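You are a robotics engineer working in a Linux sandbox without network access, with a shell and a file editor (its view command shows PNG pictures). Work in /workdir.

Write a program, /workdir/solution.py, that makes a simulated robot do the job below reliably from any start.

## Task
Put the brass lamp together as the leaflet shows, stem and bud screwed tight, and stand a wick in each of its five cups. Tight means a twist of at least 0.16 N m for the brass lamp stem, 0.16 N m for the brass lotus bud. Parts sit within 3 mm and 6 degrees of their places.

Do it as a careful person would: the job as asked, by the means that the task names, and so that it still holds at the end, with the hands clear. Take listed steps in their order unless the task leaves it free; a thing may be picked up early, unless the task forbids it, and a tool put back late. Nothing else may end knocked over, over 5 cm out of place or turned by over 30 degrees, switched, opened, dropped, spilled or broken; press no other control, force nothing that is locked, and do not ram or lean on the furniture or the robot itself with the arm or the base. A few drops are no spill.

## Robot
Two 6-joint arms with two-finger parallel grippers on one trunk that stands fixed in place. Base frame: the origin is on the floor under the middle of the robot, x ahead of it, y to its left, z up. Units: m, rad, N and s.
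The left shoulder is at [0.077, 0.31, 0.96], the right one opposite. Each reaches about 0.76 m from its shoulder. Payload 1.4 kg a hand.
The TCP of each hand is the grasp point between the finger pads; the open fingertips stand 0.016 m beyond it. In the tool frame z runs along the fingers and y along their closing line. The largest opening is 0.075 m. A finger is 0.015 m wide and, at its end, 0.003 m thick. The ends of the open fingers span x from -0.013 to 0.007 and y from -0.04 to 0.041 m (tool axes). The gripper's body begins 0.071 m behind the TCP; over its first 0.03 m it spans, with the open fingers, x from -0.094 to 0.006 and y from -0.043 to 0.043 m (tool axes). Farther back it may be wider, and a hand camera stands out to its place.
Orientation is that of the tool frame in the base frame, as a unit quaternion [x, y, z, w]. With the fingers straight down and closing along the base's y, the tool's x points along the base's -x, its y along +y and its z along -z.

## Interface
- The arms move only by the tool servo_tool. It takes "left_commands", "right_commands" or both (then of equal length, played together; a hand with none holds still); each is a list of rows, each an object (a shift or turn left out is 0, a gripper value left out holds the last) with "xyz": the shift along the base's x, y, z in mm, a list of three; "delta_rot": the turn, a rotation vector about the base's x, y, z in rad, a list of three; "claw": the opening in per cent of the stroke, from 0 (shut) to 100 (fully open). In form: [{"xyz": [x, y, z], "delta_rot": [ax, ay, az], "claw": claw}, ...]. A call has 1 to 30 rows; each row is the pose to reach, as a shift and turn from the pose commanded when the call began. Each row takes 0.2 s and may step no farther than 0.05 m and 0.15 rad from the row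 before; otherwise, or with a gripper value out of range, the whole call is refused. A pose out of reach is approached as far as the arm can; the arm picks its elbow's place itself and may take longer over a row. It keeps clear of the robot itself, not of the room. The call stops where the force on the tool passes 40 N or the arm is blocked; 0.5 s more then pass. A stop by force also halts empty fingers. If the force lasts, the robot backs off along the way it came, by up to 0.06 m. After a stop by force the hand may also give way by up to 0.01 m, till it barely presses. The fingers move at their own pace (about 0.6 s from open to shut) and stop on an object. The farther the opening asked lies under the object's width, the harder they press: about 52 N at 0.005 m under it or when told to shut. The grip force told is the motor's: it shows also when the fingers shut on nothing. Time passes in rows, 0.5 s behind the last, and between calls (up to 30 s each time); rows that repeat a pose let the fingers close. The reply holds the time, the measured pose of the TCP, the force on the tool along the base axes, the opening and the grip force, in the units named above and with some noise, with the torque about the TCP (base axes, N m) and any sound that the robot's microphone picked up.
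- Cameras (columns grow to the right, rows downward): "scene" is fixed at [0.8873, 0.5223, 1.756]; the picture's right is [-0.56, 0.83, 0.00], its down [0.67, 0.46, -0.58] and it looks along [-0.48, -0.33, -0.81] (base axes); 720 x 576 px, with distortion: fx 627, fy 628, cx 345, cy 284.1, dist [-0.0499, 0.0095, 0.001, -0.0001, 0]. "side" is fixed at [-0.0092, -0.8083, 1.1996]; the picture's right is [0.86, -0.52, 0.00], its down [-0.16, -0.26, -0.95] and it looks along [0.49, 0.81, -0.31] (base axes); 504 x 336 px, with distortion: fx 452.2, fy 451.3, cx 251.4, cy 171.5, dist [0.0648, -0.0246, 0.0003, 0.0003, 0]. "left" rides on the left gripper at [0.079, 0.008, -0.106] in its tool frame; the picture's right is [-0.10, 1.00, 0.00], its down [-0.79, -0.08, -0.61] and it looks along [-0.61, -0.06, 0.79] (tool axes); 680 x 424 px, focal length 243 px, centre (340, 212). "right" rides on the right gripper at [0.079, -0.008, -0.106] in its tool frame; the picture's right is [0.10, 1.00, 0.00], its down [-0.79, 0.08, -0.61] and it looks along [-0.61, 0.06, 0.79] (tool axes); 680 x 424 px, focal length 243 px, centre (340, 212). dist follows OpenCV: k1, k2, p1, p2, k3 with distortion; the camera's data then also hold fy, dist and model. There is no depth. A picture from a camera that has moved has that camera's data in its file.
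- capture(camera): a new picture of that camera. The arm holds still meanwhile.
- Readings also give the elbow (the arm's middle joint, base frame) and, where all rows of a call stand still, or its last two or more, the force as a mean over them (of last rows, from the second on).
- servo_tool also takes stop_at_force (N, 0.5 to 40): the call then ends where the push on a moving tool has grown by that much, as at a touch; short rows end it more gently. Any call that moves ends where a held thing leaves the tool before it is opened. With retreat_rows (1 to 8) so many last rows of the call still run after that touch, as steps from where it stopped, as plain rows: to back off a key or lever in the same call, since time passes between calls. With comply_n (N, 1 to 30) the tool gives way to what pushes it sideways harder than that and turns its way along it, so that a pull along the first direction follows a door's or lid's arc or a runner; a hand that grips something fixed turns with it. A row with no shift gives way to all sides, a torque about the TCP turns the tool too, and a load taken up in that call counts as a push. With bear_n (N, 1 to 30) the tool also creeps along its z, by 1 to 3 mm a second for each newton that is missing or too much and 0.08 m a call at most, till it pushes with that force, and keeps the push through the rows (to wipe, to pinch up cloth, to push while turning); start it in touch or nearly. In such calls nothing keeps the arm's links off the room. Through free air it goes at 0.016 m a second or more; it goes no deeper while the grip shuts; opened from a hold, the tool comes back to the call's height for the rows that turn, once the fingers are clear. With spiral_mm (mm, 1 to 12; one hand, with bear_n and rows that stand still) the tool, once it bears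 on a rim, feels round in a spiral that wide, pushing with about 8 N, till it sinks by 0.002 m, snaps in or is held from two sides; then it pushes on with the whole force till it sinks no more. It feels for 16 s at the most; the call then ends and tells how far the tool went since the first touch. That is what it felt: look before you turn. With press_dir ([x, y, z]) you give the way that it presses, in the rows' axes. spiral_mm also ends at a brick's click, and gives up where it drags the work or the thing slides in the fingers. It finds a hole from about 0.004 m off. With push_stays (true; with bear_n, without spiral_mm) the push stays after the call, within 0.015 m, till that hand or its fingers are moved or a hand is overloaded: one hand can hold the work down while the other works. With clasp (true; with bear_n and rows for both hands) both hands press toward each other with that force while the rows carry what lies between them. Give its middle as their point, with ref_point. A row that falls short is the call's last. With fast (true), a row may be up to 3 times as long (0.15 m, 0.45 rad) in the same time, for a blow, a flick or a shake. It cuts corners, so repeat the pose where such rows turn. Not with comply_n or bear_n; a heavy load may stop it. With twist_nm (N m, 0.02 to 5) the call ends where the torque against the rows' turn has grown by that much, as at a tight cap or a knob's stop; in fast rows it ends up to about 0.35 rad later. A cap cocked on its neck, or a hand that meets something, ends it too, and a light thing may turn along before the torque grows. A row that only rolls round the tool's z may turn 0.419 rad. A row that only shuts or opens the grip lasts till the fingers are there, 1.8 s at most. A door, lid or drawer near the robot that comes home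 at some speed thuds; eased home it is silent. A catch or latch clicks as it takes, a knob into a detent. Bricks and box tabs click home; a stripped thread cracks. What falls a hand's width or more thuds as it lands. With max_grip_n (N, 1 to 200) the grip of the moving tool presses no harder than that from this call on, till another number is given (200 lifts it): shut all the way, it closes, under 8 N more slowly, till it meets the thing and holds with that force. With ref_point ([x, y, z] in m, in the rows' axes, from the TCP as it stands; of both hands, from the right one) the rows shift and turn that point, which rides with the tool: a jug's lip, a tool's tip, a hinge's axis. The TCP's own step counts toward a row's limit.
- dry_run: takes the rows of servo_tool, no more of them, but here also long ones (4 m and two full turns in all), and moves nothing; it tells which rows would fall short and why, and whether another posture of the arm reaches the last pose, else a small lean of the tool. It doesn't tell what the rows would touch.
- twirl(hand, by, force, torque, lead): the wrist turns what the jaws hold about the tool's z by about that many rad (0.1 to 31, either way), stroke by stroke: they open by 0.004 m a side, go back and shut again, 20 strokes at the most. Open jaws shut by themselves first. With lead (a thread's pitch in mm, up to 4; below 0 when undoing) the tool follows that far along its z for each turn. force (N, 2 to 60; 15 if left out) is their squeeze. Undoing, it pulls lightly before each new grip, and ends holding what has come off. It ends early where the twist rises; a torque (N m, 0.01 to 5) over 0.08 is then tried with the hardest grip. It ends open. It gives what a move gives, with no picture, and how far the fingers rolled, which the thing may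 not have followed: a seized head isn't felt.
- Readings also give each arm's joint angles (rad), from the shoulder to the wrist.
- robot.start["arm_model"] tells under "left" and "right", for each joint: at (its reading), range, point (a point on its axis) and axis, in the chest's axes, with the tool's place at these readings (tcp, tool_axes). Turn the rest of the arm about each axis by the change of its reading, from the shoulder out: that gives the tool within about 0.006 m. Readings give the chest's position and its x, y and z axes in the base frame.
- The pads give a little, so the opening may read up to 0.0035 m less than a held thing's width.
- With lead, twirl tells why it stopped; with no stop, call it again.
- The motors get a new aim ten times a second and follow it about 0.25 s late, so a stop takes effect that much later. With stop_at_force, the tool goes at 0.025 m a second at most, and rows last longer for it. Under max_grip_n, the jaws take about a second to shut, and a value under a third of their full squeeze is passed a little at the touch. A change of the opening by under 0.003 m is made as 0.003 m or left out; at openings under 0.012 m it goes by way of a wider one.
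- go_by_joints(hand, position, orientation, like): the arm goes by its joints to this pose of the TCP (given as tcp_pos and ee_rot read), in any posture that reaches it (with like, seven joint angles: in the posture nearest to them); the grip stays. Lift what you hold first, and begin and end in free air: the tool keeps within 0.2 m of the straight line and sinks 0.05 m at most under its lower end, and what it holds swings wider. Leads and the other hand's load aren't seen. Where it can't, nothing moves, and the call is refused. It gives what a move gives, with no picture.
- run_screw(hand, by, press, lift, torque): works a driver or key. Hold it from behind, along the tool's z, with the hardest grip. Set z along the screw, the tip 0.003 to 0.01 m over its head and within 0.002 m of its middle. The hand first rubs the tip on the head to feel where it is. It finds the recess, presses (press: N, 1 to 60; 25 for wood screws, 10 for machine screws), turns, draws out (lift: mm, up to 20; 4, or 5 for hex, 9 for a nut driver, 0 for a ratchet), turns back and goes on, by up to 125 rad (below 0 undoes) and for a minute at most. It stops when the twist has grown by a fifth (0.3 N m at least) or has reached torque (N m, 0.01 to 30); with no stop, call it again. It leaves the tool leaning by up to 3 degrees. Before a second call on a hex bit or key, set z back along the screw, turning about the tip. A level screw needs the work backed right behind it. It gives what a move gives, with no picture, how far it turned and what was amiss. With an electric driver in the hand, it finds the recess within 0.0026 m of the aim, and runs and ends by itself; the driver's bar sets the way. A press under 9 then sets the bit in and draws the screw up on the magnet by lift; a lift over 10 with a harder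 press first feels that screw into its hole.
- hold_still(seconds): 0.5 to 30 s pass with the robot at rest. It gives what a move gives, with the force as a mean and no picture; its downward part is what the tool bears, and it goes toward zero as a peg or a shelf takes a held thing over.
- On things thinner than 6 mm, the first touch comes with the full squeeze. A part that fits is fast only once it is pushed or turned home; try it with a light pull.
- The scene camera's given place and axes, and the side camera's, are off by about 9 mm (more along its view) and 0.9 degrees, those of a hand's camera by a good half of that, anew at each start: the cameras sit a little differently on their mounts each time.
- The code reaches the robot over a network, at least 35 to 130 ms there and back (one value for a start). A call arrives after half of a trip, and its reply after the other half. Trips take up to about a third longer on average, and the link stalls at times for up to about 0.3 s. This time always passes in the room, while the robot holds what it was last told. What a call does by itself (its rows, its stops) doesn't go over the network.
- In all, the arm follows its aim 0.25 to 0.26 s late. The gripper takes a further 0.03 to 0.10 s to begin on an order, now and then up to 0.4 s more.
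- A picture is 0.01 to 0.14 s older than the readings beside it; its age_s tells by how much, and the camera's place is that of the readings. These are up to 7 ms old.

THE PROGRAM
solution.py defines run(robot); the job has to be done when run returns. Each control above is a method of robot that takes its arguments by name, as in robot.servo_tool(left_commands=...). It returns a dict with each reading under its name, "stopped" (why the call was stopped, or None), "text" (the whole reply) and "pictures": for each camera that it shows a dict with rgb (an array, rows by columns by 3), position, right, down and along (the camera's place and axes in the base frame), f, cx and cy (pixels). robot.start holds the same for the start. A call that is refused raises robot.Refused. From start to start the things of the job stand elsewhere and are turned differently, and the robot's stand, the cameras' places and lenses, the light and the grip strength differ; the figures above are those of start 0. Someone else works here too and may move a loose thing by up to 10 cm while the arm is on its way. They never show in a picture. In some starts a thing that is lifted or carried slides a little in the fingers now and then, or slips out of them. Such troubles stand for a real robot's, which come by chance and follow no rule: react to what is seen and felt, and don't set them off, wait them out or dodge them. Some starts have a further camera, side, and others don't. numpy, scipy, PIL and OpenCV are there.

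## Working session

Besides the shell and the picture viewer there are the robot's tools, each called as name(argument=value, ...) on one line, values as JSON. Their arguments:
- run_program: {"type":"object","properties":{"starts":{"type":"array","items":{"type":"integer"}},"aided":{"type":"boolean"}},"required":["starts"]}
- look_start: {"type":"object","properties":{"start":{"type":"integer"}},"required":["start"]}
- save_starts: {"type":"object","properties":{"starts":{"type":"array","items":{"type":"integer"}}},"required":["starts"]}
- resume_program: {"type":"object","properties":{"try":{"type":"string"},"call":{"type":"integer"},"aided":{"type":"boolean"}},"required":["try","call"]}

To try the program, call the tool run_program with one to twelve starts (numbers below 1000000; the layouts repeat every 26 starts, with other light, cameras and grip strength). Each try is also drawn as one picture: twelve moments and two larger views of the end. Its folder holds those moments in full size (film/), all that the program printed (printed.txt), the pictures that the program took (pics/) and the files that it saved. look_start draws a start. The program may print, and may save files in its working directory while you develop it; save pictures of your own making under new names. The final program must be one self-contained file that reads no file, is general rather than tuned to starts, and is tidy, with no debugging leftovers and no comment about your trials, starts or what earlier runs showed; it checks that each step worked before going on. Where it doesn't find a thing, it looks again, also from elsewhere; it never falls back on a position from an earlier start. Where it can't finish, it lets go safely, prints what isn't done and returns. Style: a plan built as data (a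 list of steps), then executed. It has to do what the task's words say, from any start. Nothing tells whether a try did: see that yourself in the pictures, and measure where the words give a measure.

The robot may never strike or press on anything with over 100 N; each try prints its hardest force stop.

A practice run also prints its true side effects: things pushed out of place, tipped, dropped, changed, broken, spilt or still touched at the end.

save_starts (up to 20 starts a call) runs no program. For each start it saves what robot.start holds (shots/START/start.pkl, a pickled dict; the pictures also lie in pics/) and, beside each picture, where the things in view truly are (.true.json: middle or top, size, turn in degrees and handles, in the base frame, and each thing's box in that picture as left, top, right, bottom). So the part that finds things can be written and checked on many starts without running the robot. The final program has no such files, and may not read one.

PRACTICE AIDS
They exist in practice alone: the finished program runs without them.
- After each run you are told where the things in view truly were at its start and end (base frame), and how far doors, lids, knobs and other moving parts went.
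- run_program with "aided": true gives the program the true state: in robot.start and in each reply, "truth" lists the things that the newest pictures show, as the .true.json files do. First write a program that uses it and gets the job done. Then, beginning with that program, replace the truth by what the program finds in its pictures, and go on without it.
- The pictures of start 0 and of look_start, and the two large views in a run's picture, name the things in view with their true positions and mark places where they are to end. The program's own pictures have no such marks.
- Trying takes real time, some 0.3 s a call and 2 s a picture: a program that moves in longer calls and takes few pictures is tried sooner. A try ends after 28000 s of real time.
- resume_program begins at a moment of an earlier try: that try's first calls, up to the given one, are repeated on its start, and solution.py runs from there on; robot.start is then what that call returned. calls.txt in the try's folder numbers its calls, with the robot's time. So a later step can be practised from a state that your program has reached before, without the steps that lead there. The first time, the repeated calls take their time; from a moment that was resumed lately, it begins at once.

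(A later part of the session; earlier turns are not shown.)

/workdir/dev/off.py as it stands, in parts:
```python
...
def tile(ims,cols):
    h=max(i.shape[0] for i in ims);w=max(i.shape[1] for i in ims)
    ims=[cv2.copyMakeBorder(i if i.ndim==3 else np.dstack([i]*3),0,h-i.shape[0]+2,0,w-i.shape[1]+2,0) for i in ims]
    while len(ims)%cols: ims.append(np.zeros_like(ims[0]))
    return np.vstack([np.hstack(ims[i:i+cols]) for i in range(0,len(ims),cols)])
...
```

run_program(starts=[104,105,110,112,116,118,119,120,123,128], aided=false)

```text
start 104: the program ran to its end; ended at 3059 s after 1522 calls; force stops 0; side effects: none; picture: runs/028_start104/film.png
truly, at the start (base frame, m): brass lamp foot middle [0.552, 0.174, 0.784], turned -66.0 degrees; brass drip dish middle [0.595, -0.01, 0.771], turned -90.0 degrees; five-cup lamp ring middle [0.555, -0.13, 0.772], turned -90.0 degrees; cotton wick middle [0.501, 0.054, 0.779], turned 169.0 degrees; cotton wick middle [0.456, 0.032, 0.779], turned 176.0 degrees; cotton wick middle [0.428, -0.196, 0.766], turned -43.0 degrees; cotton wick middle [0.455, -0.261, 0.766], turned -61.0 degrees; cotton wick middle [0.551, -0.237, 0.779], turned -89.0 degrees; brass lamp stem middle [0.625, -0.21, 0.827], turned -90.0 degrees; brass lotus bud middle [0.47, -0.123, 0.777], turned -165.0 degrees; lamp parts board middle [0.555, -0.095, 0.762], turned -90.0 degrees
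truly, at the end (base frame, m): brass lamp foot middle [0.54, 0.173, 0.784], turned -65.0 degrees; brass drip dish middle [0.54, 0.173, 0.799], turned -79.0 degrees; five-cup lamp ring middle [0.536, 0.172, 0.914], turned -54.0 degrees; cotton wick middle [0.542, 0.148, 0.802], turned -36.0 degrees; cotton wick middle [0.555, 0.218, 0.924], turned 67.0 degrees; cotton wick middle [0.504, 0.147, 0.924], turned 114.0 degrees; cotton wick middle [0.586, 0.173, 0.924], turned -1.0 degrees; cotton wick middle [0.503, 0.201, 0.924], turned -51.0 degrees; brass lamp stem middle [0.54, 0.173, 0.869], turned -80.0 degrees; brass lotus bud middle [0.54, 0.173, 0.948], turned -154.0 degrees
truly, parts that move: carousel switch turns from 0 (shut) to 24 (open) degrees: -0 at the start, -0 to -0 on the way, -0 at the end; lights switch turns from 0 (shut) to 24 (open) degrees: 24 at the start, 24 to 24 on the way, 24 at the end; umbrella switch turns from 0 (shut) to 24 (open) degrees: -0 at the start, -0 to -0 on the way, -0 at the end; swing switch turns from 0 (shut) to 24 (open) degrees: -0 at the start, -0 to -0 on the way, -0 at the end; rose-frocked doll rider turns from -70 (shut) to 70 (open) degrees: -0 at the start, -0 to -0 on the way, -0 at the end; blue-frocked doll rider turns from -70 (shut) to 70 (open) degrees: -0 at the start, -0 to -0 on the way, -0 at the end; canopy tassel turns from -60 (shut) to 60 (open) degrees: 0 at the start, 0 to 0 on the way, 0 at the end; speed dial turns from 0 (shut) to 120 (open) degrees: 60 at the start, 60 to 60 on the way, 60 at the end
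put the dish on the foot: the dish is no longer there
The stem is tight: it resists with 0.41 N m.
stand the bud on the stem: the arm was stopped: stopped in row 7 (right hand): the held thing left the tool; the commanded pose is now the measured one
The bud is tight: it resists with 0.45 N m.
stand wick 1 in a cup: the arm was stopped: stopped in row 1 (right hand): the held thing left the tool; the commanded pose is now the measured one
stand wick 1 in a cup: the wick is no longer there
stand wick 1 in a cup: the wick is out of reach
stand wick 1 in a cup: a pose is out of reach
stand wick 5 in a cup: there is no free path
stand wick 5 in a cup: the arm was stopped: stopped in row 7 (right hand): the held thing left the tool; the commanded pose is now the measured one
stand wick 5 in a cup: the wick is out of reach
stand wick 5 in a cup: there is no free path
stand wick 5 in a cup: the hand is blocked
stand wick 5 in a cup: there is no free path
stand wick 5 in a cup: the wick has slipped out
stand wick 5 in a cup: the wick has slipped out
stand wick 5 in a cup: the wick isn't between the fingers
stand wick 5 in a cup: the wick isn't between the fingers
stand wick 5 in a cup: the hand is blocked
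stand wick 5 in a cup: the hand is blocked
stand wick 5 in a cup: the hand is blocked
see that all wicks stand: a wick doesn't stand right
see that all wicks stand: the wick is out of reach
see that all wicks stand: the arm was stopped: stopped in row 11 (left hand): the held thing left the tool; the commanded pose is now the measured one
see that all wicks stand: a wick doesn't stand right
see that all wicks stand: the arm was stopped: stopped in row 3 (left hand): the held thing left the tool; the commanded pose is now the measured one
see that all wicks stand: a wick doesn't stand right
see that all wicks stand: the wick isn't between the fingers
see that all wicks stand: the arm was stopped: stopped in row 6 (left hand): the held thing left the tool; the commanded pose is now the measured one
see that all wicks stand: the wick is out of reach
see that all wicks stand: the wick is out of reach
see that all wicks stand: the wick is out of reach
see that all wicks stand: the wick is out of reach
see that all wicks stand: the wick is out of reach
see that all wicks stand: the wick is out of reach
see that all wicks stand: the wick is out of reach
see that all wicks stand: the wick is out of reach
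Not done: see that all wicks stand; draw the hands back

start 105: the program ran to its end; ended at 1170 s after 603 calls; force stops 0; side effects: none; picture: runs/028_start105/film.png
truly, at the start (base frame, m): brass lamp foot middle [0.459, 0.229, 0.784], turned -135.0 degrees; brass drip dish middle [0.445, 0.04, 0.771], turned -90.0 degrees; five-cup lamp ring middle [0.406, -0.08, 0.772], turned -90.0 degrees; cotton wick middle [0.338, 0.105, 0.779], turned 17.0 degrees; cotton wick middle [0.291, 0.124, 0.766], turned 138.0 degrees; cotton wick middle [0.401, -0.219, 0.756], turned 12.0 degrees; cotton wick middle [0.362, -0.001, 0.779], turned 75.0 degrees; cotton wick middle [0.276, -0.171, 0.766], turned 171.0 degrees; brass lamp stem middle [0.475, -0.16, 0.827], turned -90.0 degrees; brass lotus bud middle [0.496, -0.1, 0.777], turned -88.0 degrees; sponge middle [0.35, -0.54, 0.766]; lamp parts board middle [0.405, -0.045, 0.762], turned -90.0 degrees; yellow sari doll middle [0.642, 0.101, 0.841], turned 90.0 degrees; lights switch middle [0.625, -0.426, 0.802], turned to 24.0 degrees (shut 0.0, open 24.0); speed dial middle [0.625, -0.493, 0.813], turned to 60.0 degrees (shut 0.0, open 120.0); carousel switch middle [0.624, -0.379, 0.802], turned to -0.0 degrees (shut 0.0, open 24.0)
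truly, at the end (base frame, m): brass lamp foot middle [0.458, 0.229, 0.784], turned -136.0 degrees; brass drip dish middle [0.457, 0.229, 0.799], turned -78.0 degrees; five-cup lamp ring middle [0.454, 0.227, 0.914], turned -57.0 degrees; cotton wick middle [0.472, 0.273, 0.924], turned 46.0 degrees; cotton wick middle [0.503, 0.229, 0.924], turned -173.0 degrees; cotton wick middle [0.468, 0.186, 0.924], turned 57.0 degrees; cotton wick middle [0.421, 0.26, 0.924], turned 119.0 degrees; cotton wick middle [0.418, 0.205, 0.924], turned -54.0 degrees; brass lamp stem middle [0.458, 0.229, 0.869], turned -73.0 degrees; brass lotus bud middle [0.458, 0.229, 0.948], turned -120.0 degrees; lamp leaflet middle [0.384, 0.595, 0.883], turned -85.0 degrees; sponge middle [0.35, -0.54, 0.766]
truly, parts that move: lights switch turns from 0 (shut) to 24 (open) degrees: 24 at the start, 24 to 24 on the way, 24 at the end; speed dial turns from 0 (shut) to 120 (open) degrees: 60 at the start, 60 to 60 on the way, 60 at the end; carousel switch turns from 0 (shut) to 24 (open) degrees: -0 at the start, -0 to -0 on the way, -0 at the end; umbrella switch turns from 0 (shut) to 24 (open) degrees: -0 at the start, -0 to -0 on the way, -0 at the end; blue-frocked doll rider turns from -70 (shut) to 70 (open) degrees: -0 at the start, -0 to -0 on the way, -0 at the end; rose-frocked doll rider turns from -70 (shut) to 70 (open) degrees: -0 at the start, -0 to -0 on the way, -0 at the end; swing switch turns from 0 (shut) to 24 (open) degrees: -0 at the start, -0 to -0 on the way, -0 at the end; canopy tassel turns from -60 (shut) to 60 (open) degrees: 0 at the start, 0 to 0 on the way, 0 at the end
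The stem is tight: it resists with 0.62 N m.
The bud is tight: it resists with 0.50 N m.
The lamp is put together, with a wick in each cup.

start 110: the program ran to its end; ended at 1277 s after 709 calls; force stops 0; side effects: none; picture: runs/028_start110/film.png
truly, at the start (base frame, m): brass lamp foot middle [0.532, 0.199, 0.784], turned 24.0 degrees; brass drip dish middle [0.545, -0.027, 0.771], turned -93.0 degrees; five-cup lamp ring middle [0.5, -0.144, 0.772], turned -93.0 degrees; cotton wick middle [0.632, -0.13, 0.761], turned 132.0 degrees; cotton wick middle [0.399, -0.228, 0.779], turned -6.0 degrees; cotton wick middle [0.461, -0.004, 0.779], turned 93.0 degrees; cotton wick middle [0.44, -0.034, 0.779], turned -29.0 degrees; cotton wick middle [0.631, -0.17, 0.76], turned 82.0 degrees; brass lamp stem middle [0.565, -0.228, 0.827], turned -93.0 degrees; brass lotus bud middle [0.517, -0.24, 0.777], turned -85.0 degrees; sponge middle [0.45, -0.59, 0.766]; lamp parts board middle [0.501, -0.109, 0.762], turned -93.0 degrees
truly, at the end (base frame, m): brass lamp foot middle [0.53, 0.199, 0.784], turned 21.0 degrees; brass drip dish middle [0.529, 0.198, 0.799], turned -71.0 degrees; five-cup lamp ring middle [0.527, 0.196, 0.914], turned -63.0 degrees; cotton wick middle [0.5, 0.231, 0.924], turned -173.0 degrees; cotton wick middle [0.576, 0.191, 0.924], turned 50.0 degrees; cotton wick middle [0.552, 0.239, 0.924], turned 161.0 degrees; cotton wick middle [0.49, 0.179, 0.924], turned -2.0 degrees; cotton wick middle [0.538, 0.154, 0.924], turned 51.0 degrees; brass lamp stem middle [0.53, 0.199, 0.869], turned -94.0 degrees; brass lotus bud middle [0.53, 0.199, 0.948], turned -153.0 degrees; lamp leaflet middle [0.491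, 0.548, 0.883], turned -92.0 degrees; sponge middle [0.45, -0.59, 0.766]
truly, parts that move: lights switch turns from 0 (shut) to 24 (open) degrees: 24 at the start, 24 to 24 on the way, 24 at the end; carousel switch turns from 0 (shut) to 24 (open) degrees: -0 at the start, -0 to -0 on the way, -0 at the end; speed dial turns from 0 (shut) to 120 (open) degrees: 60 at the start, 60 to 60 on the way, 60 at the end; umbrella switch turns from 0 (shut) to 24 (open) degrees: -0 at the start, -0 to -0 on the way, -0 at the end; swing switch turns from 0 (shut) to 24 (open) degrees: -0 at the start, -0 to -0 on the way, -0 at the end; rose-frocked doll rider turns from -70 (shut) to 70 (open) degrees: -0 at the start, -0 to -0 on the way, -0 at the end; blue-frocked doll rider turns from -70 (shut) to 70 (open) degrees: -0 at the start, -0 to -0 on the way, -0 at the end; canopy tassel turns from -60 (shut) to 60 (open) degrees: 0 at the start, 0 to 0 on the way, 0 at the end
The stem is tight: it resists with 0.49 N m.
The bud is tight: it resists with 0.55 N m.
stand wick 1 in a cup: the wick doesn't go down
stand wick 1 in a cup: the wick can't be put down in this grip
The lamp is put together, with a wick in each cup.

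start 112: the program ran to its end; ended at 1266 s after 655 calls; force stops 0; side effects: none; picture: runs/028_start112/film.png
truly, at the start (base frame, m): brass lamp foot middle [0.419, 0.18, 0.784], turned 116.0 degrees; brass drip dish middle [0.445, -0.01, 0.771], turned -90.0 degrees; five-cup lamp ring middle [0.405, -0.13, 0.772], turned -90.0 degrees; cotton wick middle [0.374, -0.24, 0.779], turned -162.0 degrees; cotton wick middle [0.493, -0.134, 0.779], turned -36.0 degrees; cotton wick middle [0.344, -0.02, 0.779], turned -144.0 degrees; cotton wick middle [0.525, -0.041, 0.768], turned -89.0 degrees; cotton wick middle [0.265, -0.141, 0.756], turned 91.0 degrees; brass lamp stem middle [0.475, -0.21, 0.827], turned -90.0 degrees; brass lotus bud middle [0.413, -0.226, 0.777], turned 22.0 degrees; sponge middle [0.35, -0.59, 0.766]; lamp parts board middle [0.405, -0.095, 0.762], turned -90.0 degrees; lights switch middle [0.625, -0.476, 0.802], turned to 24.0 degrees (shut 0.0, open 24.0); carousel switch middle [0.624, -0.429, 0.802], turned to -0.0 degrees (shut 0.0, open 24.0); speed dial middle [0.625, -0.543, 0.813], turned to 60.0 degrees (shut 0.0, open 120.0); umbrella switch middle [0.624, -0.382, 0.802], turned to -0.0 degrees (shut 0.0, open 24.0)
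truly, at the end (base frame, m): brass lamp foot middle [0.418, 0.181, 0.784], turned 113.0 degrees; brass drip dish middle [0.418, 0.18, 0.799], turned -59.0 degrees; five-cup lamp ring middle [0.414, 0.178, 0.914], turned -58.0 degrees; cotton wick middle [0.384, 0.21, 0.924], turned -108.0 degrees; cotton wick middle [0.464, 0.177, 0.924], turned 10.0 degrees; cotton wick middle [0.435, 0.223, 0.924], turned -104.0 degrees; cotton wick middle [0.377, 0.157, 0.924], turned -15.0 degrees; cotton wick middle [0.429, 0.135, 0.924], turned -19.0 degrees; brass lamp stem middle [0.418, 0.181, 0.869], turned -78.0 degrees; brass lotus bud middle [0.418, 0.181, 0.948], turned -162.0 degrees; lamp leaflet middle [0.396, 0.522, 0.883], turned -85.0 degrees; sponge middle [0.35, -0.59, 0.766]
truly, parts that move: lights switch turns from 0 (shut) to 24 (open) degrees: 24 at the start, 24 to 24 on the way, 24 at the end; carousel switch turns from 0 (shut) to 24 (open) degrees: -0 at the start, -0 to -0 on the way, -0 at the end; speed dial turns from 0 (shut) to 120 (open) degrees: 60 at the start, 60 to 60 on the way, 60 at the end; umbrella switch turns from 0 (shut) to 24 (open) degrees: -0 at the start, -0 to -0 on the way, -0 at the end; swing switch turns from 0 (shut) to 24 (open) degrees: -0 at the start, -0 to -0 on the way, -0 at the end; blue-frocked doll rider turns from -70 (shut) to 70 (open) degrees: -0 at the start, -0 to -0 on the way, -0 at the end; rose-frocked doll rider turns from -70 (shut) to 70 (open) degrees: -0 at the start, -0 to -0 on the way, -0 at the end; canopy tassel turns from -60 (shut) to 60 (open) degrees: 0 at the start, 0 to 0 on the way, 0 at the end
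put the dish on the foot: the arm was stopped: stopped in row 8 (left hand): the held thing left the tool; the commanded pose is now the measured one
The stem is tight: it resists with 0.29 N m.
The bud is tight: it resists with 0.46 N m.
The lamp is put together, with a wick in each cup.

start 116: the program ran to its end; ended at 1310 s after 779 calls; force stops 0; side effects: none; picture: runs/028_start116/film.png
truly, at the start (base frame, m): brass lamp foot middle [0.533, 0.133, 0.784], turned 172.0 degrees; brass drip dish middle [0.582, -0.044, 0.771], turned 90.0 degrees; five-cup lamp ring middle [0.48, -0.273, 0.772], turned 80.0 degrees; cotton wick middle [0.361, -0.122, 0.756], turned 74.0 degrees; cotton wick middle [0.475, -0.097, 0.779], turned 89.0 degrees; cotton wick middle [0.615, -0.265, 0.779], turned -164.0 degrees; cotton wick middle [0.377, -0.013, 0.766], turned 11.0 degrees; cotton wick middle [0.61, -0.212, 0.779], turned -3.0 degrees; brass lamp stem middle [0.575, -0.26, 0.827], turned -90.0 degrees; brass lotus bud middle [0.386, -0.253, 0.777], turned 75.0 degrees; sponge middle [0.45, -0.64, 0.766]; lamp parts board middle [0.505, -0.145, 0.762], turned -90.0 degrees; lamp leaflet middle [0.497, 0.454, 0.883], turned -94.0 degrees
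truly, at the end (base frame, m): brass lamp foot middle [0.531, 0.135, 0.784], turned 165.0 degrees; brass drip dish middle [0.53, 0.135, 0.799], turned 91.0 degrees; five-cup lamp ring middle [0.534, 0.139, 0.914], turned 149.0 degrees; cotton wick middle [0.537, 0.09, 0.924], turned -51.0 degrees; cotton wick middle [0.556, 0.176, 0.924], turned 129.0 degrees; cotton wick middle [0.489, 0.118, 0.924], turned -121.0 degrees; cotton wick middle [0.578, 0.126, 0.924], turned 2.0 degrees; cotton wick middle [0.503, 0.17, 0.924], turned 62.0 degrees; brass lamp stem middle [0.531, 0.135, 0.869], turned -96.0 degrees; brass lotus bud middle [0.531, 0.135, 0.948], turned -179.0 degrees; lamp leaflet middle [0.497, 0.454, 0.883], turned -94.0 degrees; sponge middle [0.45, -0.64, 0.766]
truly, parts that move: carousel switch turns from 0 (shut) to 24 (open) degrees: -0 at the start, -0 to -0 on the way, -0 at the end; umbrella switch turns from 0 (shut) to 24 (open) degrees: -0 at the start, -0 to -0 on the way, -0 at the end; lights switch turns from 0 (shut) to 24 (open) degrees: 24 at the start, 24 to 24 on the way, 24 at the end; swing switch turns from 0 (shut) to 24 (open) degrees: -0 at the start, -0 to -0 on the way, -0 at the end; rose-frocked doll rider turns from -70 (shut) to 70 (open) degrees: -0 at the start, -0 to -0 on the way, -0 at the end; blue-frocked doll rider turns from -70 (shut) to 70 (open) degrees: -0 at the start, -0 to -0 on the way, -0 at the end; canopy tassel turns from -60 (shut) to 60 (open) degrees: 0 at the start, 0 to 0 on the way, 0 at the end; speed dial turns from 0 (shut) to 120 (open) degrees: 60 at the start, 60 to 60 on the way, 60 at the end
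The stem is tight: it resists with 0.60 N m.
put the ring on the stem: the ring can't be put down in this grip
put the ring on the stem: the ring can't be put down in this grip
screw the bud tight: there is no free path
The bud is tight: it resists with 0.52 N m.
The lamp is put together, with a wick in each cup.

start 118: the program ran to its end; ended at 1438 s after 797 calls; force stops 0; side effects: none; picture: runs/028_start118/film.png
truly, at the start (base frame, m): brass lamp foot middle [0.534, 0.289, 0.784], turned 163.0 degrees; brass drip dish middle [0.548, 0.085, 0.771], turned -88.0 degrees; five-cup lamp ring middle [0.513, -0.037, 0.772], turned -88.0 degrees; cotton wick middle [0.449, 0.085, 0.779], turned 56.0 degrees; cotton wick middle [0.451, 0.14, 0.779], turned 62.0 degrees; cotton wick middle [0.648, -0.015, 0.762], turned 97.0 degrees; cotton wick middle [0.558, 0.173, 0.766], turned -70.0 degrees; cotton wick middle [0.416, 0.068, 0.779], turned -8.0 degrees; brass lamp stem middle [0.586, -0.114, 0.827], turned -88.0 degrees; brass lotus bud middle [0.43, -0.141, 0.777], turned 45.0 degrees; sponge middle [0.45, -0.49, 0.766]; lamp parts board middle [0.511, -0.002, 0.762], turned -88.0 degrees; yellow sari doll middle [0.742, 0.151, 0.841], turned 90.0 degrees; lamp leaflet middle [0.498, 0.63, 0.883], turned -85.0 degrees
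truly, at the end (base frame, m): brass lamp foot middle [0.533, 0.289, 0.784], turned 161.0 degrees; brass drip dish middle [0.532, 0.289, 0.799], turned -70.0 degrees; five-cup lamp ring middle [0.528, 0.286, 0.914], turned -58.0 degrees; cotton wick middle [0.543, 0.244, 0.924], turned 20.0 degrees; cotton wick middle [0.549, 0.332, 0.924], turned -65.0 degrees; cotton wick middle [0.494, 0.264, 0.924], turned 33.0 degrees; cotton wick middle [0.577, 0.285, 0.924], turned -105.0 degrees; cotton wick middle [0.496, 0.318, 0.924], turned 22.0 degrees; brass lamp stem middle [0.533, 0.289, 0.869], turned -71.0 degrees; brass lotus bud middle [0.533, 0.289, 0.948], turned -133.0 degrees; lamp leaflet middle [0.498, 0.63, 0.883], turned -85.0 degrees; sponge middle [0.45, -0.49, 0.766]
truly, parts that move: swing switch turns from 0 (shut) to 24 (open) degrees: -0 at the start, -0 to -0 on the way, -0 at the end; speed dial turns from 0 (shut) to 120 (open) degrees: 60 at the start, 60 to 60 on the way, 60 at the end; lights switch turns from 0 (shut) to 24 (open) degrees: 24 at the start, 24 to 24 on the way, 24 at the end; carousel switch turns from 0 (shut) to 24 (open) degrees: -0 at the start, -0 to -0 on the way, -0 at the end; umbrella switch turns from 0 (shut) to 24 (open) degrees: -0 at the start, -0 to -0 on the way, -0 at the end; rose-frocked doll rider turns from -70 (shut) to 70 (open) degrees: -0 at the start, -0 to -0 on the way, -0 at the end; blue-frocked doll rider turns from -70 (shut) to 70 (open) degrees: -0 at the start, -0 to -0 on the way, -0 at the end; canopy tassel turns from -60 (shut) to 60 (open) degrees: 0 at the start, 0 to 0 on the way, 0 at the end
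put the dish on the foot: the arm was stopped: stopped in row 6 (left hand): the held thing left the tool; the commanded pose is now the measured one
The stem is tight: it resists with 0.42 N m.
put the ring on the stem: the arm was stopped: stopped in row 5 (left hand): the held thing left the tool; the commanded pose is now the measured one
The bud is tight: it resists with 0.46 N m.
stand wick 4 in a cup: the arm was stopped: stopped in row 10 (left hand): the held thing left the tool; the commanded pose is now the measured one
see that all wicks stand: a wick doesn't stand right
see that all wicks stand: the wick doesn't go down
The lamp is put together, with a wick in each cup.

start 119: the program ran to its end; ended at 1289 s after 725 calls; force stops 0; side effects: none; picture: runs/028_start119/film.png
truly, at the start (base frame, m): brass lamp foot middle [0.557, 0.216, 0.784], turned 31.0 degrees; brass drip dish middle [0.528, 0.022, 0.771], turned -167.0 degrees; five-cup lamp ring middle [0.505, -0.13, 0.772], turned -90.0 degrees; cotton wick middle [0.411, 0.0, 0.779], turned 67.0 degrees; cotton wick middle [0.402, -0.128, 0.779], turned 161.0 degrees; cotton wick middle [0.626, -0.093, 0.769], turned 92.0 degrees; cotton wick middle [0.44, -0.227, 0.779], turned 179.0 degrees; cotton wick middle [0.38, -0.085, 0.766], turned 41.0 degrees; brass lamp stem middle [0.575, -0.21, 0.827], turned -90.0 degrees; brass lotus bud middle [0.407, -0.172, 0.777], turned -83.0 degrees; lamp parts board middle [0.505, -0.095, 0.762], turned -90.0 degrees; small potted plant middle [0.723, -0.164, 0.825], turned -90.0 degrees; swing switch middle [0.724, -0.335, 0.802], turned to -0.0 degrees (shut 0.0, open 24.0)
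truly, at the end (base frame, m): brass lamp foot middle [0.554, 0.218, 0.784], turned 21.0 degrees; brass drip dish middle [0.554, 0.218, 0.799], turned -158.0 degrees; five-cup lamp ring middle [0.549, 0.216, 0.914], turned -64.0 degrees; cotton wick middle [0.575, 0.26, 0.924], turned 149.0 degrees; cotton wick middle [0.56, 0.171, 0.924], turned -159.0 degrees; cotton wick middle [0.521, 0.252, 0.924], turned 163.0 degrees; cotton wick middle [0.513, 0.199, 0.924], turned -145.0 degrees; cotton wick middle [0.599, 0.21, 0.924], turned 30.0 degrees; brass lamp stem middle [0.554, 0.218, 0.869], turned -95.0 degrees; brass lotus bud middle [0.554, 0.218, 0.948], turned -158.0 degrees; lamp leaflet middle [0.484, 0.546, 0.883], turned -91.0 degrees; sponge middle [0.45, -0.59, 0.766]
truly, parts that move: swing switch turns from 0 (shut) to 24 (open) degrees: -0 at the start, -0 to -0 on the way, -0 at the end; lights switch turns from 0 (shut) to 24 (open) degrees: 24 at the start, 24 to 24 on the way, 24 at the end; speed dial turns from 0 (shut) to 120 (open) degrees: 60 at the start, 60 to 60 on the way, 60 at the end; carousel switch turns from 0 (shut) to 24 (open) degrees: -0 at the start, -0 to -0 on the way, -0 at the end; umbrella switch turns from 0 (shut) to 24 (open) degrees: -0 at the start, -0 to -0 on the way, -0 at the end; rose-frocked doll rider turns from -70 (shut) to 70 (open) degrees: -0 at the start, -0 to -0 on the way, -0 at the end; blue-frocked doll rider turns from -70 (shut) to 70 (open) degrees: -0 at the start, -0 to -0 on the way, -0 at the end; canopy tassel turns from -60 (shut) to 60 (open) degrees: 0 at the start, 0 to 0 on the way, 0 at the end
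The stem is tight: it resists with 0.56 N m.
The bud is tight: it resists with 0.59 N m.
The lamp is put together, with a wick in each cup.

start 120: the program ran to its end; ended at 1220 s after 621 calls; force stops 0; side effects: none; picture: runs/028_start120/film.png
truly, at the start (base frame, m): brass lamp foot middle [0.394, 0.179, 0.784], turned -13.0 degrees; brass drip dish middle [0.422, 0.015, 0.771], turned -79.0 degrees; five-cup lamp ring middle [0.404, -0.135, 0.772], turned -89.0 degrees; cotton wick middle [0.512, -0.128, 0.779], turned 29.0 degrees; cotton wick middle [0.386, -0.278, 0.757], turned 173.0 degrees; cotton wick middle [0.277, -0.143, 0.766], turned 111.0 degrees; cotton wick middle [0.262, -0.072, 0.756], turned -104.0 degrees; cotton wick middle [0.525, 0.013, 0.766], turned 73.0 degrees; brass lamp stem middle [0.475, -0.213, 0.827], turned -89.0 degrees; brass lotus bud middle [0.331, -0.243, 0.777], turned -94.0 degrees; lamp parts board middle [0.402, -0.1, 0.762], turned -89.0 degrees; small potted plant middle [0.623, -0.164, 0.825], turned -90.0 degrees; swing switch middle [0.624, -0.335, 0.802], turned to -0.0 degrees (shut 0.0, open 24.0); umbrella switch middle [0.624, -0.382, 0.802], turned to -0.0 degrees (shut 0.0, open 24.0); carousel switch middle [0.624, -0.429, 0.802], turned to -0.0 degrees (shut 0.0, open 24.0); sponge middle [0.35, -0.59, 0.766]
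truly, at the end (base frame, m): brass lamp foot middle [0.39, 0.178, 0.784], turned -20.0 degrees; brass drip dish middle [0.39, 0.177, 0.799], turned -87.0 degrees; five-cup lamp ring middle [0.387, 0.176, 0.914], turned -72.0 degrees; cotton wick middle [0.362, 0.214, 0.924], turned 69.0 degrees; cotton wick middle [0.435, 0.162, 0.924], turned 40.0 degrees; cotton wick middle [0.347, 0.164, 0.924], turned -101.0 degrees; cotton wick middle [0.392, 0.131, 0.924], turned -112.0 degrees; cotton wick middle [0.419, 0.216, 0.924], turned 124.0 degrees; brass lamp stem middle [0.39, 0.178, 0.869], turned -94.0 degrees; brass lotus bud middle [0.39, 0.178, 0.948], turned -152.0 degrees; lamp leaflet middle [0.398, 0.537, 0.883], turned -96.0 degrees; sponge middle [0.35, -0.59, 0.766]
truly, parts that move: swing switch turns from 0 (shut) to 24 (open) degrees: -0 at the start, -0 to -0 on the way, -0 at the end; umbrella switch turns from 0 (shut) to 24 (open) degrees: -0 at the start, -0 to -0 on the way, -0 at the end; carousel switch turns from 0 (shut) to 24 (open) degrees: -0 at the start, -0 to -0 on the way, -0 at the end; blue-frocked doll rider turns from -70 (shut) to 70 (open) degrees: -0 at the start, -0 to -0 on the way, -0 at the end; rose-frocked doll rider turns from -70 (shut) to 70 (open) degrees: -0 at the start, -0 to -0 on the way, -0 at the end; lights switch turns from 0 (shut) to 24 (open) degrees: 24 at the start, 24 to 24 on the way, 24 at the end; speed dial turns from 0 (shut) to 120 (open) degrees: 60 at the start, 60 to 60 on the way, 60 at the end; canopy tassel turns from -60 (shut) to 60 (open) degrees: 0 at the start, 0 to 0 on the way, 0 at the end
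The stem is tight: it resists with 0.55 N m.
The bud is tight: it resists with 0.50 N m.
The lamp is put together, with a wick in each cup.

start 123: the program ran to its end; ended at 1233 s after 619 calls; force stops 0; side effects: none; picture: runs/028_start123/film.png
truly, at the start (base frame, m): brass lamp foot middle [0.429, 0.234, 0.784], turned 115.0 degrees; brass drip dish middle [0.445, 0.04, 0.771], turned -90.0 degrees; five-cup lamp ring middle [0.406, -0.08, 0.772], turned -90.0 degrees; cotton wick middle [0.264, 0.064, 0.757], turned 83.0 degrees; cotton wick middle [0.493, -0.058, 0.779], turned 125.0 degrees; cotton wick middle [0.291, 0.038, 0.779], turned -55.0 degrees; cotton wick middle [0.525, -0.128, 0.769], turned 61.0 degrees; cotton wick middle [0.411, -0.178, 0.779], turned 141.0 degrees; brass lamp stem middle [0.475, -0.16, 0.827], turned -90.0 degrees; brass lotus bud middle [0.452, -0.255, 0.763], turned 95.0 degrees; sponge middle [0.35, -0.54, 0.766]; lamp parts board middle [0.405, -0.045, 0.762], turned -90.0 degrees; yellow sari doll middle [0.642, 0.101, 0.841], turned 90.0 degrees; speed dial middle [0.625, -0.493, 0.813], turned to 60.0 degrees (shut 0.0, open 120.0); lights switch middle [0.625, -0.426, 0.802], turned to 24.0 degrees (shut 0.0, open 24.0); carousel switch middle [0.624, -0.379, 0.802], turned to -0.0 degrees (shut 0.0, open 24.0)
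truly, at the end (base frame, m): brass lamp foot middle [0.429, 0.234, 0.784], turned 115.0 degrees; brass drip dish middle [0.429, 0.234, 0.799], turned -78.0 degrees; five-cup lamp ring middle [0.426, 0.23, 0.914], turned -50.0 degrees; cotton wick middle [0.447, 0.19, 0.924], turned 5.0 degrees; cotton wick middle [0.476, 0.237, 0.924], turned 143.0 degrees; cotton wick middle [0.44, 0.277, 0.924], turned 12.0 degrees; cotton wick middle [0.39, 0.258, 0.924], turned 146.0 degrees; cotton wick middle [0.395, 0.202, 0.924], turned 175.0 degrees; brass lamp stem middle [0.429, 0.234, 0.869], turned -87.0 degrees; brass lotus bud middle [0.429, 0.234, 0.948], turned 35.0 degrees; lamp leaflet middle [0.387, 0.622, 0.883], turned -95.0 degrees; sponge middle [0.35, -0.54, 0.766]
truly, parts that move: speed dial turns from 0 (shut) to 120 (open) degrees: 60 at the start, 60 to 60 on the way, 60 at the end; lights switch turns from 0 (shut) to 24 (open) degrees: 24 at the start, 24 to 24 on the way, 24 at the end; carousel switch turns from 0 (shut) to 24 (open) degrees: -0 at the start, -0 to -0 on the way, -0 at the end; umbrella switch turns from 0 (shut) to 24 (open) degrees: -0 at the start, -0 to -0 on the way, -0 at the end; blue-frocked doll rider turns from -70 (shut) to 70 (open) degrees: -0 at the start, -0 to -0 on the way, -0 at the end; umbrella ride canopy turns from 0 (shut) to 360 (open) degrees: -0 at the start, -0 to -0 on the way, -0 at the end; rose-frocked doll rider turns from -70 (shut) to 70 (open) degrees: -0 at the start, -0 to -0 on the way, -0 at the end; swing switch turns from 0 (shut) to 24 (open) degrees: -0 at the start, -0 to -0 on the way, -0 at the end
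The stem is tight: it resists with 0.55 N m.
The bud is tight: it resists with 0.51 N m.
The lamp is put together, with a wick in each cup.

start 128: the program ran to its end; ended at 1311 s after 696 calls; force stops 0; side effects: none; picture: runs/028_start128/film.png
truly, at the start (base frame, m): brass lamp foot middle [0.459, 0.173, 0.784], turned 67.0 degrees; brass drip dish middle [0.499, -0.001, 0.771], turned -90.0 degrees; five-cup lamp ring middle [0.46, -0.121, 0.772], turned -90.0 degrees; cotton wick middle [0.334, -0.167, 0.766], turned 81.0 degrees; cotton wick middle [0.389, 0.061, 0.779], turned 65.0 degrees; cotton wick middle [0.396, -0.269, 0.756], turned 172.0 degrees; cotton wick middle [0.535, -0.249, 0.766], turned 48.0 degrees; cotton wick middle [0.604, -0.207, 0.762], turned 93.0 degrees; brass lamp stem middle [0.529, -0.201, 0.827], turned -90.0 degrees; brass lotus bud middle [0.468, -0.233, 0.777], turned -168.0 degrees; sponge middle [0.4, -0.59, 0.766]; lamp parts board middle [0.459, -0.086, 0.762], turned -90.0 degrees; yellow sari doll middle [0.692, 0.051, 0.841], turned 90.0 degrees; lamp leaflet middle [0.465, 0.48, 0.883], turned -88.0 degrees
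truly, at the end (base frame, m): brass lamp foot middle [0.459, 0.172, 0.784], turned 67.0 degrees; brass drip dish middle [0.459, 0.172, 0.799], turned -72.0 degrees; five-cup lamp ring middle [0.455, 0.172, 0.914], turned -72.0 degrees; cotton wick middle [0.503, 0.159, 0.924], turned 92.0 degrees; cotton wick middle [0.459, 0.127, 0.924], turned 78.0 degrees; cotton wick middle [0.43, 0.211, 0.924], turned -17.0 degrees; cotton wick middle [0.415, 0.158, 0.924], turned 6.0 degrees; cotton wick middle [0.485, 0.211, 0.924], turned 106.0 degrees; brass lamp stem middle [0.459, 0.172, 0.869], turned -72.0 degrees; brass lotus bud middle [0.459, 0.172, 0.948], turned -166.0 degrees; lamp leaflet middle [0.465, 0.48, 0.883], turned -88.0 degrees; sponge middle [0.4, -0.59, 0.766]
truly, parts that move: rose-frocked doll rider turns from -70 (shut) to 70 (open) degrees: -0 at the start, -0 to -0 on the way, -0 at the end; blue-frocked doll rider turns from -70 (shut) to 70 (open) degrees: -0 at the start, -0 to -0 on the way, -0 at the end; lights switch turns from 0 (shut) to 24 (open) degrees: 24 at the start, 24 to 24 on the way, 24 at the end; carousel switch turns from 0 (shut) to 24 (open) degrees: -0 at the start, -0 to -0 on the way, -0 at the end; speed dial turns from 0 (shut) to 120 (open) degrees: 60 at the start, 60 to 60 on the way, 60 at the end; umbrella switch turns from 0 (shut) to 24 (open) degrees: -0 at the start, -0 to -0 on the way, -0 at the end; swing switch turns from 0 (shut) to 24 (open) degrees: -0 at the start, -0 to -0 on the way, -0 at the end; canopy tassel turns from -60 (shut) to 60 (open) degrees: 0 at the start, 0 to 0 on the way, 0 at the end
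The stem is tight: it resists with 0.44 N m.
The bud is tight: it resists with 0.49 N m.
stand wick 2 in a cup: the wick is out of reach
The lamp is put together, with a wick in each cup.
```

View /workdir/runs/028_start104/film.png

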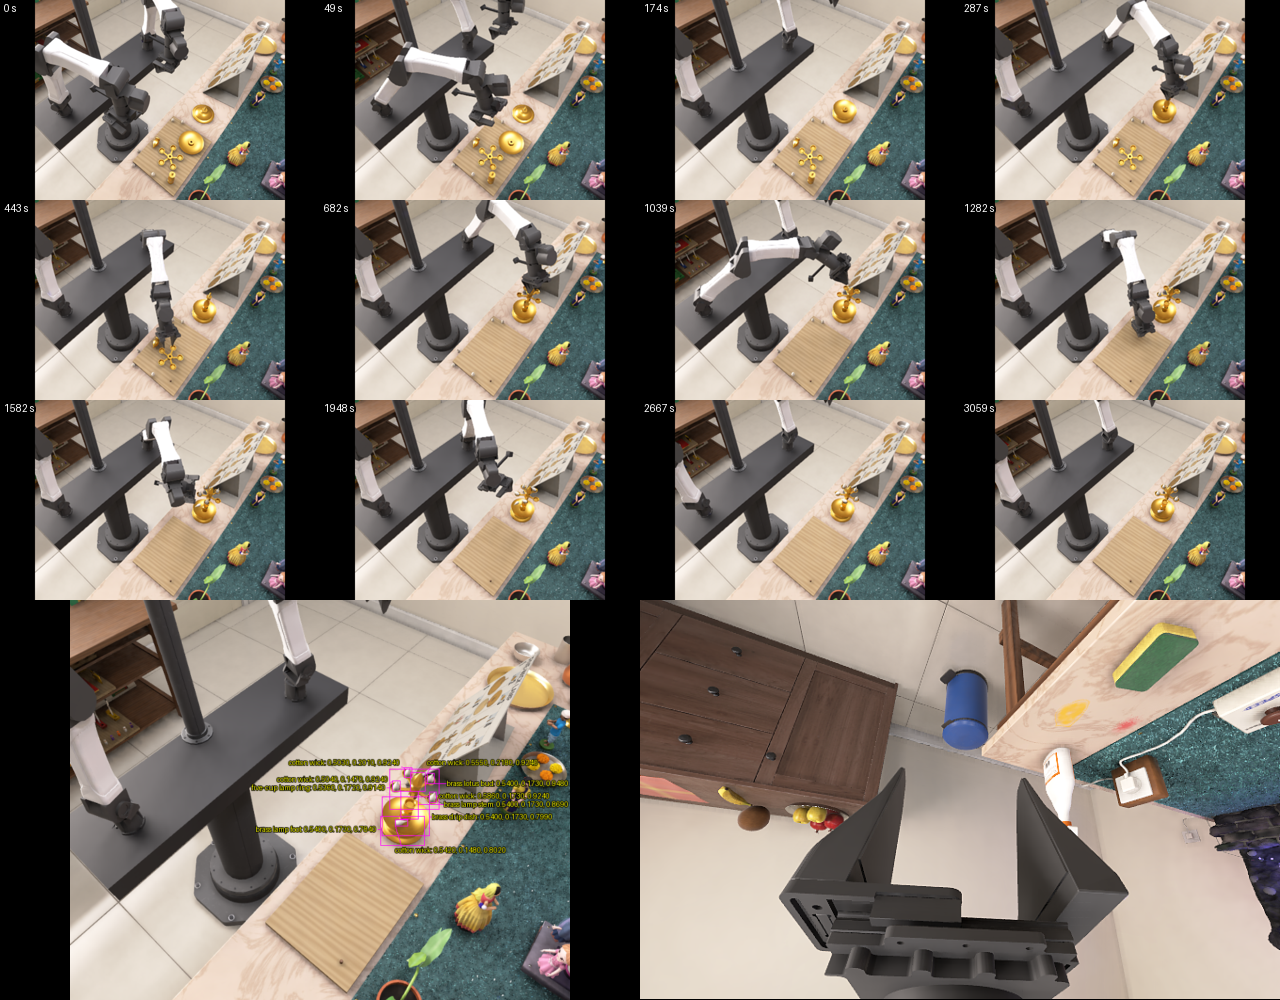

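```bash
cd /workdir; cp solution.py dev/solution_028.py; ls runs/028_start104 runs/028_start104/film; ls runs/028_start104/pics | wc -l; ls runs/028_start104/pics | sed -n '1,6p;300,306p'; cat runs/028_start104/pics/$(ls runs/028_start104/pics | grep json | tail -1); cat dev/off.py
```

```text
runs/028_start104:
calls.txt
film
film.png
pics
printed.txt
solution.py

runs/028_start104/film:
00_0s.png
01_49s.png
02_174s.png
03_287s.png
04_443s.png
05_682s.png
06_1039s.png
07_1282s.png
08_1582s.png
09_1948s.png
10_2667s.png
11_3059s.png
828
000_left.json
000_left.png
000_right.json
000_right.png
000_scene.json
000_scene.png
1450_left.png
1456_left.json
1456_left.png
1458_left.json
1458_left.png
1460_left.json
1460_left.png
{"position": [0.3882, 0.1167, 0.8597], "right": [0.3578, 0.6307, 0.6887], "down": [-0.0039, -0.7365, 0.6764], "along": [0.9338, -0.2446, -0.2611], "f": 243.1, "cx": 340.0, "cy": 212.0, "age_s": 0.027}# offline helpers: rebuild arms and views from a run's log
import sys,pickle,glob,json,time
sys.path.insert(0,'/workdir/dev')
import lamp
from lamp import *
np.set_printoptions(precision=3,suppress=True,linewidth=200)
class Fake:
    def __init__(s,start): s.start=start
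def load(run,calibrated=False):
    L=pickle.load(open(f'/workdir/runs/{run}/log.pkl','rb'))
    st=dict(L['start']);st['pictures']=L['cams']
    rob=Fake(st);arms={h:Arm(rob,h) for h in('left','right')}
    V=[]
    for i,d in enumerate(L['views']):
        a=arms[d['hand']]
        v=View(a,dict(d['pic'],rgb=cv2.imdecode(d['png'],1)));v.reading=d['reading'];v.width=d['width'];v.id=i;v.call=d['call'];V.append(v)
        if calibrated: a.offset=d['offset'].copy();a.mount=d['mount'].copy()
    return L,arms,V
def save(name,rgb): cv2.imwrite(f'/workdir/v/{name}.png',np.ascontiguousarray(rgb[...,::-1] if rgb.ndim==3 else rgb))
def tile(ims,cols):
    h=max(i.shape[0] for i in ims);w=max(i.shape[1] for i in ims)
    ims=[cv2.copyMakeBorder(i if i.ndim==3 else np.dstack([i]*3),0,h-i.shape[0]+2,0,w-i.shape[1]+2,0) for i in ims]
    while len(ims)%cols: ims.append(np.zeros_like(ims[0]))
    return np.vstack([np.hstack(ims[i:i+cols]) for i in range(0,len(ims),cols)])
def truth(n):
    out=[];on=False
    for l in open('/workdir/layouts.txt'):
        if l.startswith('=='): on=int(l.split()[1])==n%26
        elif on:
            nm=l[3:26].strip();c=eval(l[l.index('('):l.index(')')+1]);r=l[l.index(')')+1:]
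            r=r[r.index(']')+1:].split() if ']' in r else ['0','0']
            out.append((nm,np.array(c),float(r[0]),float(r[1])))
    return out
import os
RUNS=['006_start4','006_start6']+sorted(os.path.basename(r) for r in glob.glob('/workdir/runs/007*'))
def num(run): return int(run.split('start')[1])
def loadc(run):
    L,arms,V=load(run);c=pickle.load(open(f'/workdir/dev/cal_{run}.pkl','rb'))
    for h,a in arms.items(): a.offset,a.mount=c[0][h]
    for v,t in zip(V,c[1]): v.tweak=t
    for v in V: v.update()
    return L,arms,V
SH={s.name:s for s in(FOOT,DISH,STEM,RING,BUD,WICK)}
def true_parts(n):
    out=[]
    for nm,c,yaw,tilt in truth(n):
        for k,s in SH.items():
            if k in nm and 'switch' not in nm:
                out.append(Part(s,shift(*c)@turn('z',yaw*DEG)@turn('x',tilt*DEG)@shift(*-s.middle)))
    return out
def draw(part,v,others=(),size=220,pad=1.25):
    pts,px,out,wo,_=visible_outline(part,v,others);c=v.project(part.middle)
    R=max(abs(v.project(transform(part.pose,part.shape.skin))-c).max()*pad,8);s=size/2/R
    im=cv2.warpAffine(v.rgb,np.array([[s,0,size/2-s*c[0]],[0,s,size/2-s*c[1]]]),(size,size),flags=cv2.INTER_CUBIC)
    for p in px: cv2.circle(im,tuple(np.int32(((p-c)*s+size/2)*16)),14,(0,0,255),-1,cv2.LINE_AA,4)
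    cv2.putText(im,'%d %.2f'%(getattr(v,'id',0),part.match),(2,12),0,.4,(255,0,0));return im
def hz():
    src=open('/workdir/dev/harness.py').read();src=src[src.index('_POINTS={}'):];g=vars(lamp);g['Spy']=Fake;g['pickle']=pickle;exec(src,g);return g['freeze'],g['thaw']
def loadr(run,state):
    L=pickle.load(open(f'/workdir/runs/{run}/log.pkl','rb'));S=hz()[1](open(state,'rb').read(),None);arms=S[0];V=[]
    for i,d in enumerate(L['views']):
        a=arms[d['hand']];v=View(a,dict(d['pic'],rgb=cv2.imdecode(d['png'],1)));v.reading=d['reading'];v.width=d['width'];v.id=i;v.call=d['call'];v.update();V.append(v)
    return L,S,V
def crop(v,c,R,size=300):
    c=v.project(c);s=size/2/R
    return cv2.warpAffine(v.rgb,np.array([[s,0,size/2-s*c[0]],[0,s,size/2-s*c[1]]]),(size,size),flags=cv2.INTER_CUBIC)
def axial(part,v,rmax,z0,z1,s=6,over=True):
    "picture resampled on the plane through the part's axis that faces the camera; profile drawn on the right half"
    e=transform(inverse(part.pose),v.eye);b=np.arctan2(e[1],e[0])+np.pi/2
    r,z=np.meshgrid(np.arange(-rmax,rmax,1/s),np.arange(z1,z0,-1/s))
    px=v.project(transform(part.pose,np.dstack([r*np.cos(b),r*np.sin(b),z]).reshape(-1,3)*MM)).reshape(r.shape+(2,))
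    im=cv2.remap(v.rgb,px.astype(np.float32),None,cv2.INTER_CUBIC)
    pts=part.shape.outline(e,.5*MM)[0];n=np.array([e[0],e[1],0]);q=(e+(pts-e)*((e@n)/((e-pts)@n))[:,None])/MM
    for x,y in zip(q[:,0]*np.cos(b)+q[:,1]*np.sin(b),q[:,2]):
        if over: cv2.circle(im,(int((x+rmax)*s*16),int((z1-y)*s*16)),9,(0,0,255),-1,cv2.LINE_AA,4)
    for y in range(int(np.ceil(z0/10)*10),int(z1),10): cv2.putText(im,'-%d'%y,(0,int((z1-y)*s)+4),0,.35,(255,255,255))
    return im
def loadj(run,state=None,step=None):
    "log, job (state after step), views"
    d=f'/workdir/runs/{run}';L=pickle.load(open(d+'/log.pkl','rb'))
    f=state or glob.glob(f'{d}/state_s{step}_*.pkl')[0];job=hz()[1](open(f,'rb').read(),None)[1];arms={a.name:a for a in job.arms};V=[]
    for i,e in enumerate(L['views']):
        a=arms[e['hand']];h=a.held;a.held=e['held'] and Part(SH[e['held'][0]],e['held'][1])
        v=View(a,dict(e['pic'],rgb=cv2.imdecode(e['png'],1)));a.held=h;v.reading=e['reading'];v.width=e['width'];v.id=i;v.call=e['call'];v.update();V.append(v)
        v.truth=L['calls'][e['call']-1][2].get('truth')
    return L,job,V
def drawm(part,v,others=(),size=300,pad=1.25,reach=2):
    "outline coloured by whether an edge was found: green hit, red miss"
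    pts,px,out,wo,_=visible_outline(part,v,others);c=v.project(part.middle)
    R=min(max(abs(v.project(part.skin)-c).max()*pad,8),300);s=size/2/R
    im=cv2.warpAffine(v.rgb,np.array([[s,0,size/2-s*c[0]],[0,s,size/2-s*c[1]]]),(size,size),flags=cv2.INTER_CUBIC if s>1 else cv2.INTER_AREA)
    if len(pts):
        miss,plain=find_edges(v,px,out,reach,part.shape.brass);h=np.minimum(plain/.04,1)*np.clip(2-abs(miss)/.7,0,1)
        for p,k,w in zip(px,h,wo): cv2.circle(im,tuple(np.int32(((p-c)*s+size/2)*16)),16 if w>.5 else 8,(0,160,0) if k>.5 else (255,0,255),-1,cv2.LINE_AA,4)
        cv2.putText(im,'%d %.2f n%d'%(v.id,h@wo/wo.sum(),wo.sum()),(2,12),0,.45,(0,0,255))
    return im
def whole_of(job,shapes=None):
    ps=[p for p in job.lamp.values() if p.shape is not RING and(shapes is None or p.shape in shapes)]
    return Part(Shape("lamp",[(p.shape.bodies[0][0],shift(z=job.height_of(p.shape))) for p in ps],core=(0,0)),job.lamp[FOOT].pose)
def scatter(x,y,c=None,title='',ylim=None,xlim=None,size=(330,190)):
    w,h=size;im=np.full((h,w,3),255,np.uint8);x,y=np.asarray(x,float),np.asarray(y,float);xl=xlim or(x.min(),x.max()+1e-9);yl=ylim or(y.min(),y.max()+1e-9)
    X=lambda v:int(28+(v-xl[0])/(xl[1]-xl[0])*(w-34));Y=lambda v:int(h-14-(v-yl[0])/(yl[1]-yl[0])*(h-26))
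    for v in np.linspace(*yl,5): cv2.line(im,(28,Y(v)),(w,Y(v)),(220,220,220));cv2.putText(im,'%.3g'%v,(0,Y(v)+3),0,.32,(0,0,0))
    for v in np.linspace(*xl,4): cv2.putText(im,'%.3g'%v,(X(v)-14,h-2),0,.32,(0,0,0))
    P=[(220,0,0),(0,0,220),(0,150,0),(200,120,0),(160,0,160),(0,160,160)]
    for k,(a,b) in enumerate(zip(x,y)): cv2.circle(im,(X(a),Y(np.clip(b,*yl))),1,P[int(c[k])%6] if c is not None else P[0],-1)
    cv2.putText(im,title,(34,9),0,.36,(0,0,0));return im
def load3(run):
    L,arms,V=load(run);c=pickle.load(open(f'/workdir/dev/cal3_{run}.pkl','rb'))
    for h,a in arms.items(): a.offset,a.mount,a.stand=c[0][h]
    for v,t in zip(V,c[1]): v.tweak=t
    for v,e in zip(V,L['views']):
        v.held=e.get('held') and Part(SH[e['held'][0]],e['held'][1]);v.update()
    D=pickle.load(open(f'/workdir/dev/det3_{run}.pkl','rb'));S=Scene(D[-2][1],D[-1][1]);S.parts=[Part(SH[n],p,m) for n,p,m in D[:-2]]
    return L,arms,V,S
def along(position, axis):
    axis = unit(np.asarray(axis, float))
    return shift(*position) @ turn("z", np.arctan2(axis[1], axis[0])) @ turn("y", np.arccos(np.clip(axis[2], -1, 1)))
```

```bash
cd /workdir; cat > dev/sheet.py <<'E'
import sys,glob,cv2,numpy as np
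from off import tile
run,a,b,name=sys.argv[1],int(sys.argv[2]),int(sys.argv[3]),sys.argv[4];step=int(sys.argv[5]) if len(sys.argv)>5 else 1
T={int(l.split()[0]):l.split()[1] for l in open(f'/workdir/runs/{run}/calls.txt')}
F=sorted((int(f.split('/')[-1].split('_')[0]),f) for f in glob.glob(f'/workdir/runs/{run}/pics/*.png'))
ims=[]
for n,f in [x for x in F if a<=x[0]<=b][::step]:
    im=cv2.imread(f)[60:340,170:510];im=cv2.resize(im,None,fx=.62,fy=.62,interpolation=cv2.INTER_AREA)
    cv2.putText(im,'%d %s %s'%(n,f.split('_')[-1][0],T.get(n)),(2,12),0,.42,(0,0,255),1);ims.append(im)
print(len(ims));cv2.imwrite(f'/workdir/v/{name}.png',tile(ims,8))
E
cd dev; awk '$2>1250 && $2<1260' ../runs/028_start104/calls.txt | head -2;  awk '$2>1940 && $2<1950' ../runs/028_start104/calls.txt | head -2; awk '$2>2600 && $2<2620' ../runs/028_start104/calls.txt | head -2; python sheet.py 028_start104 760 930 s1
```

```text
784 1252.8 s servo_tool
785 1254.3 s servo_tool
1052 1948.3 s servo_tool
1321 2600.5 s servo_tool
1322 2600.6 s capture
47
```

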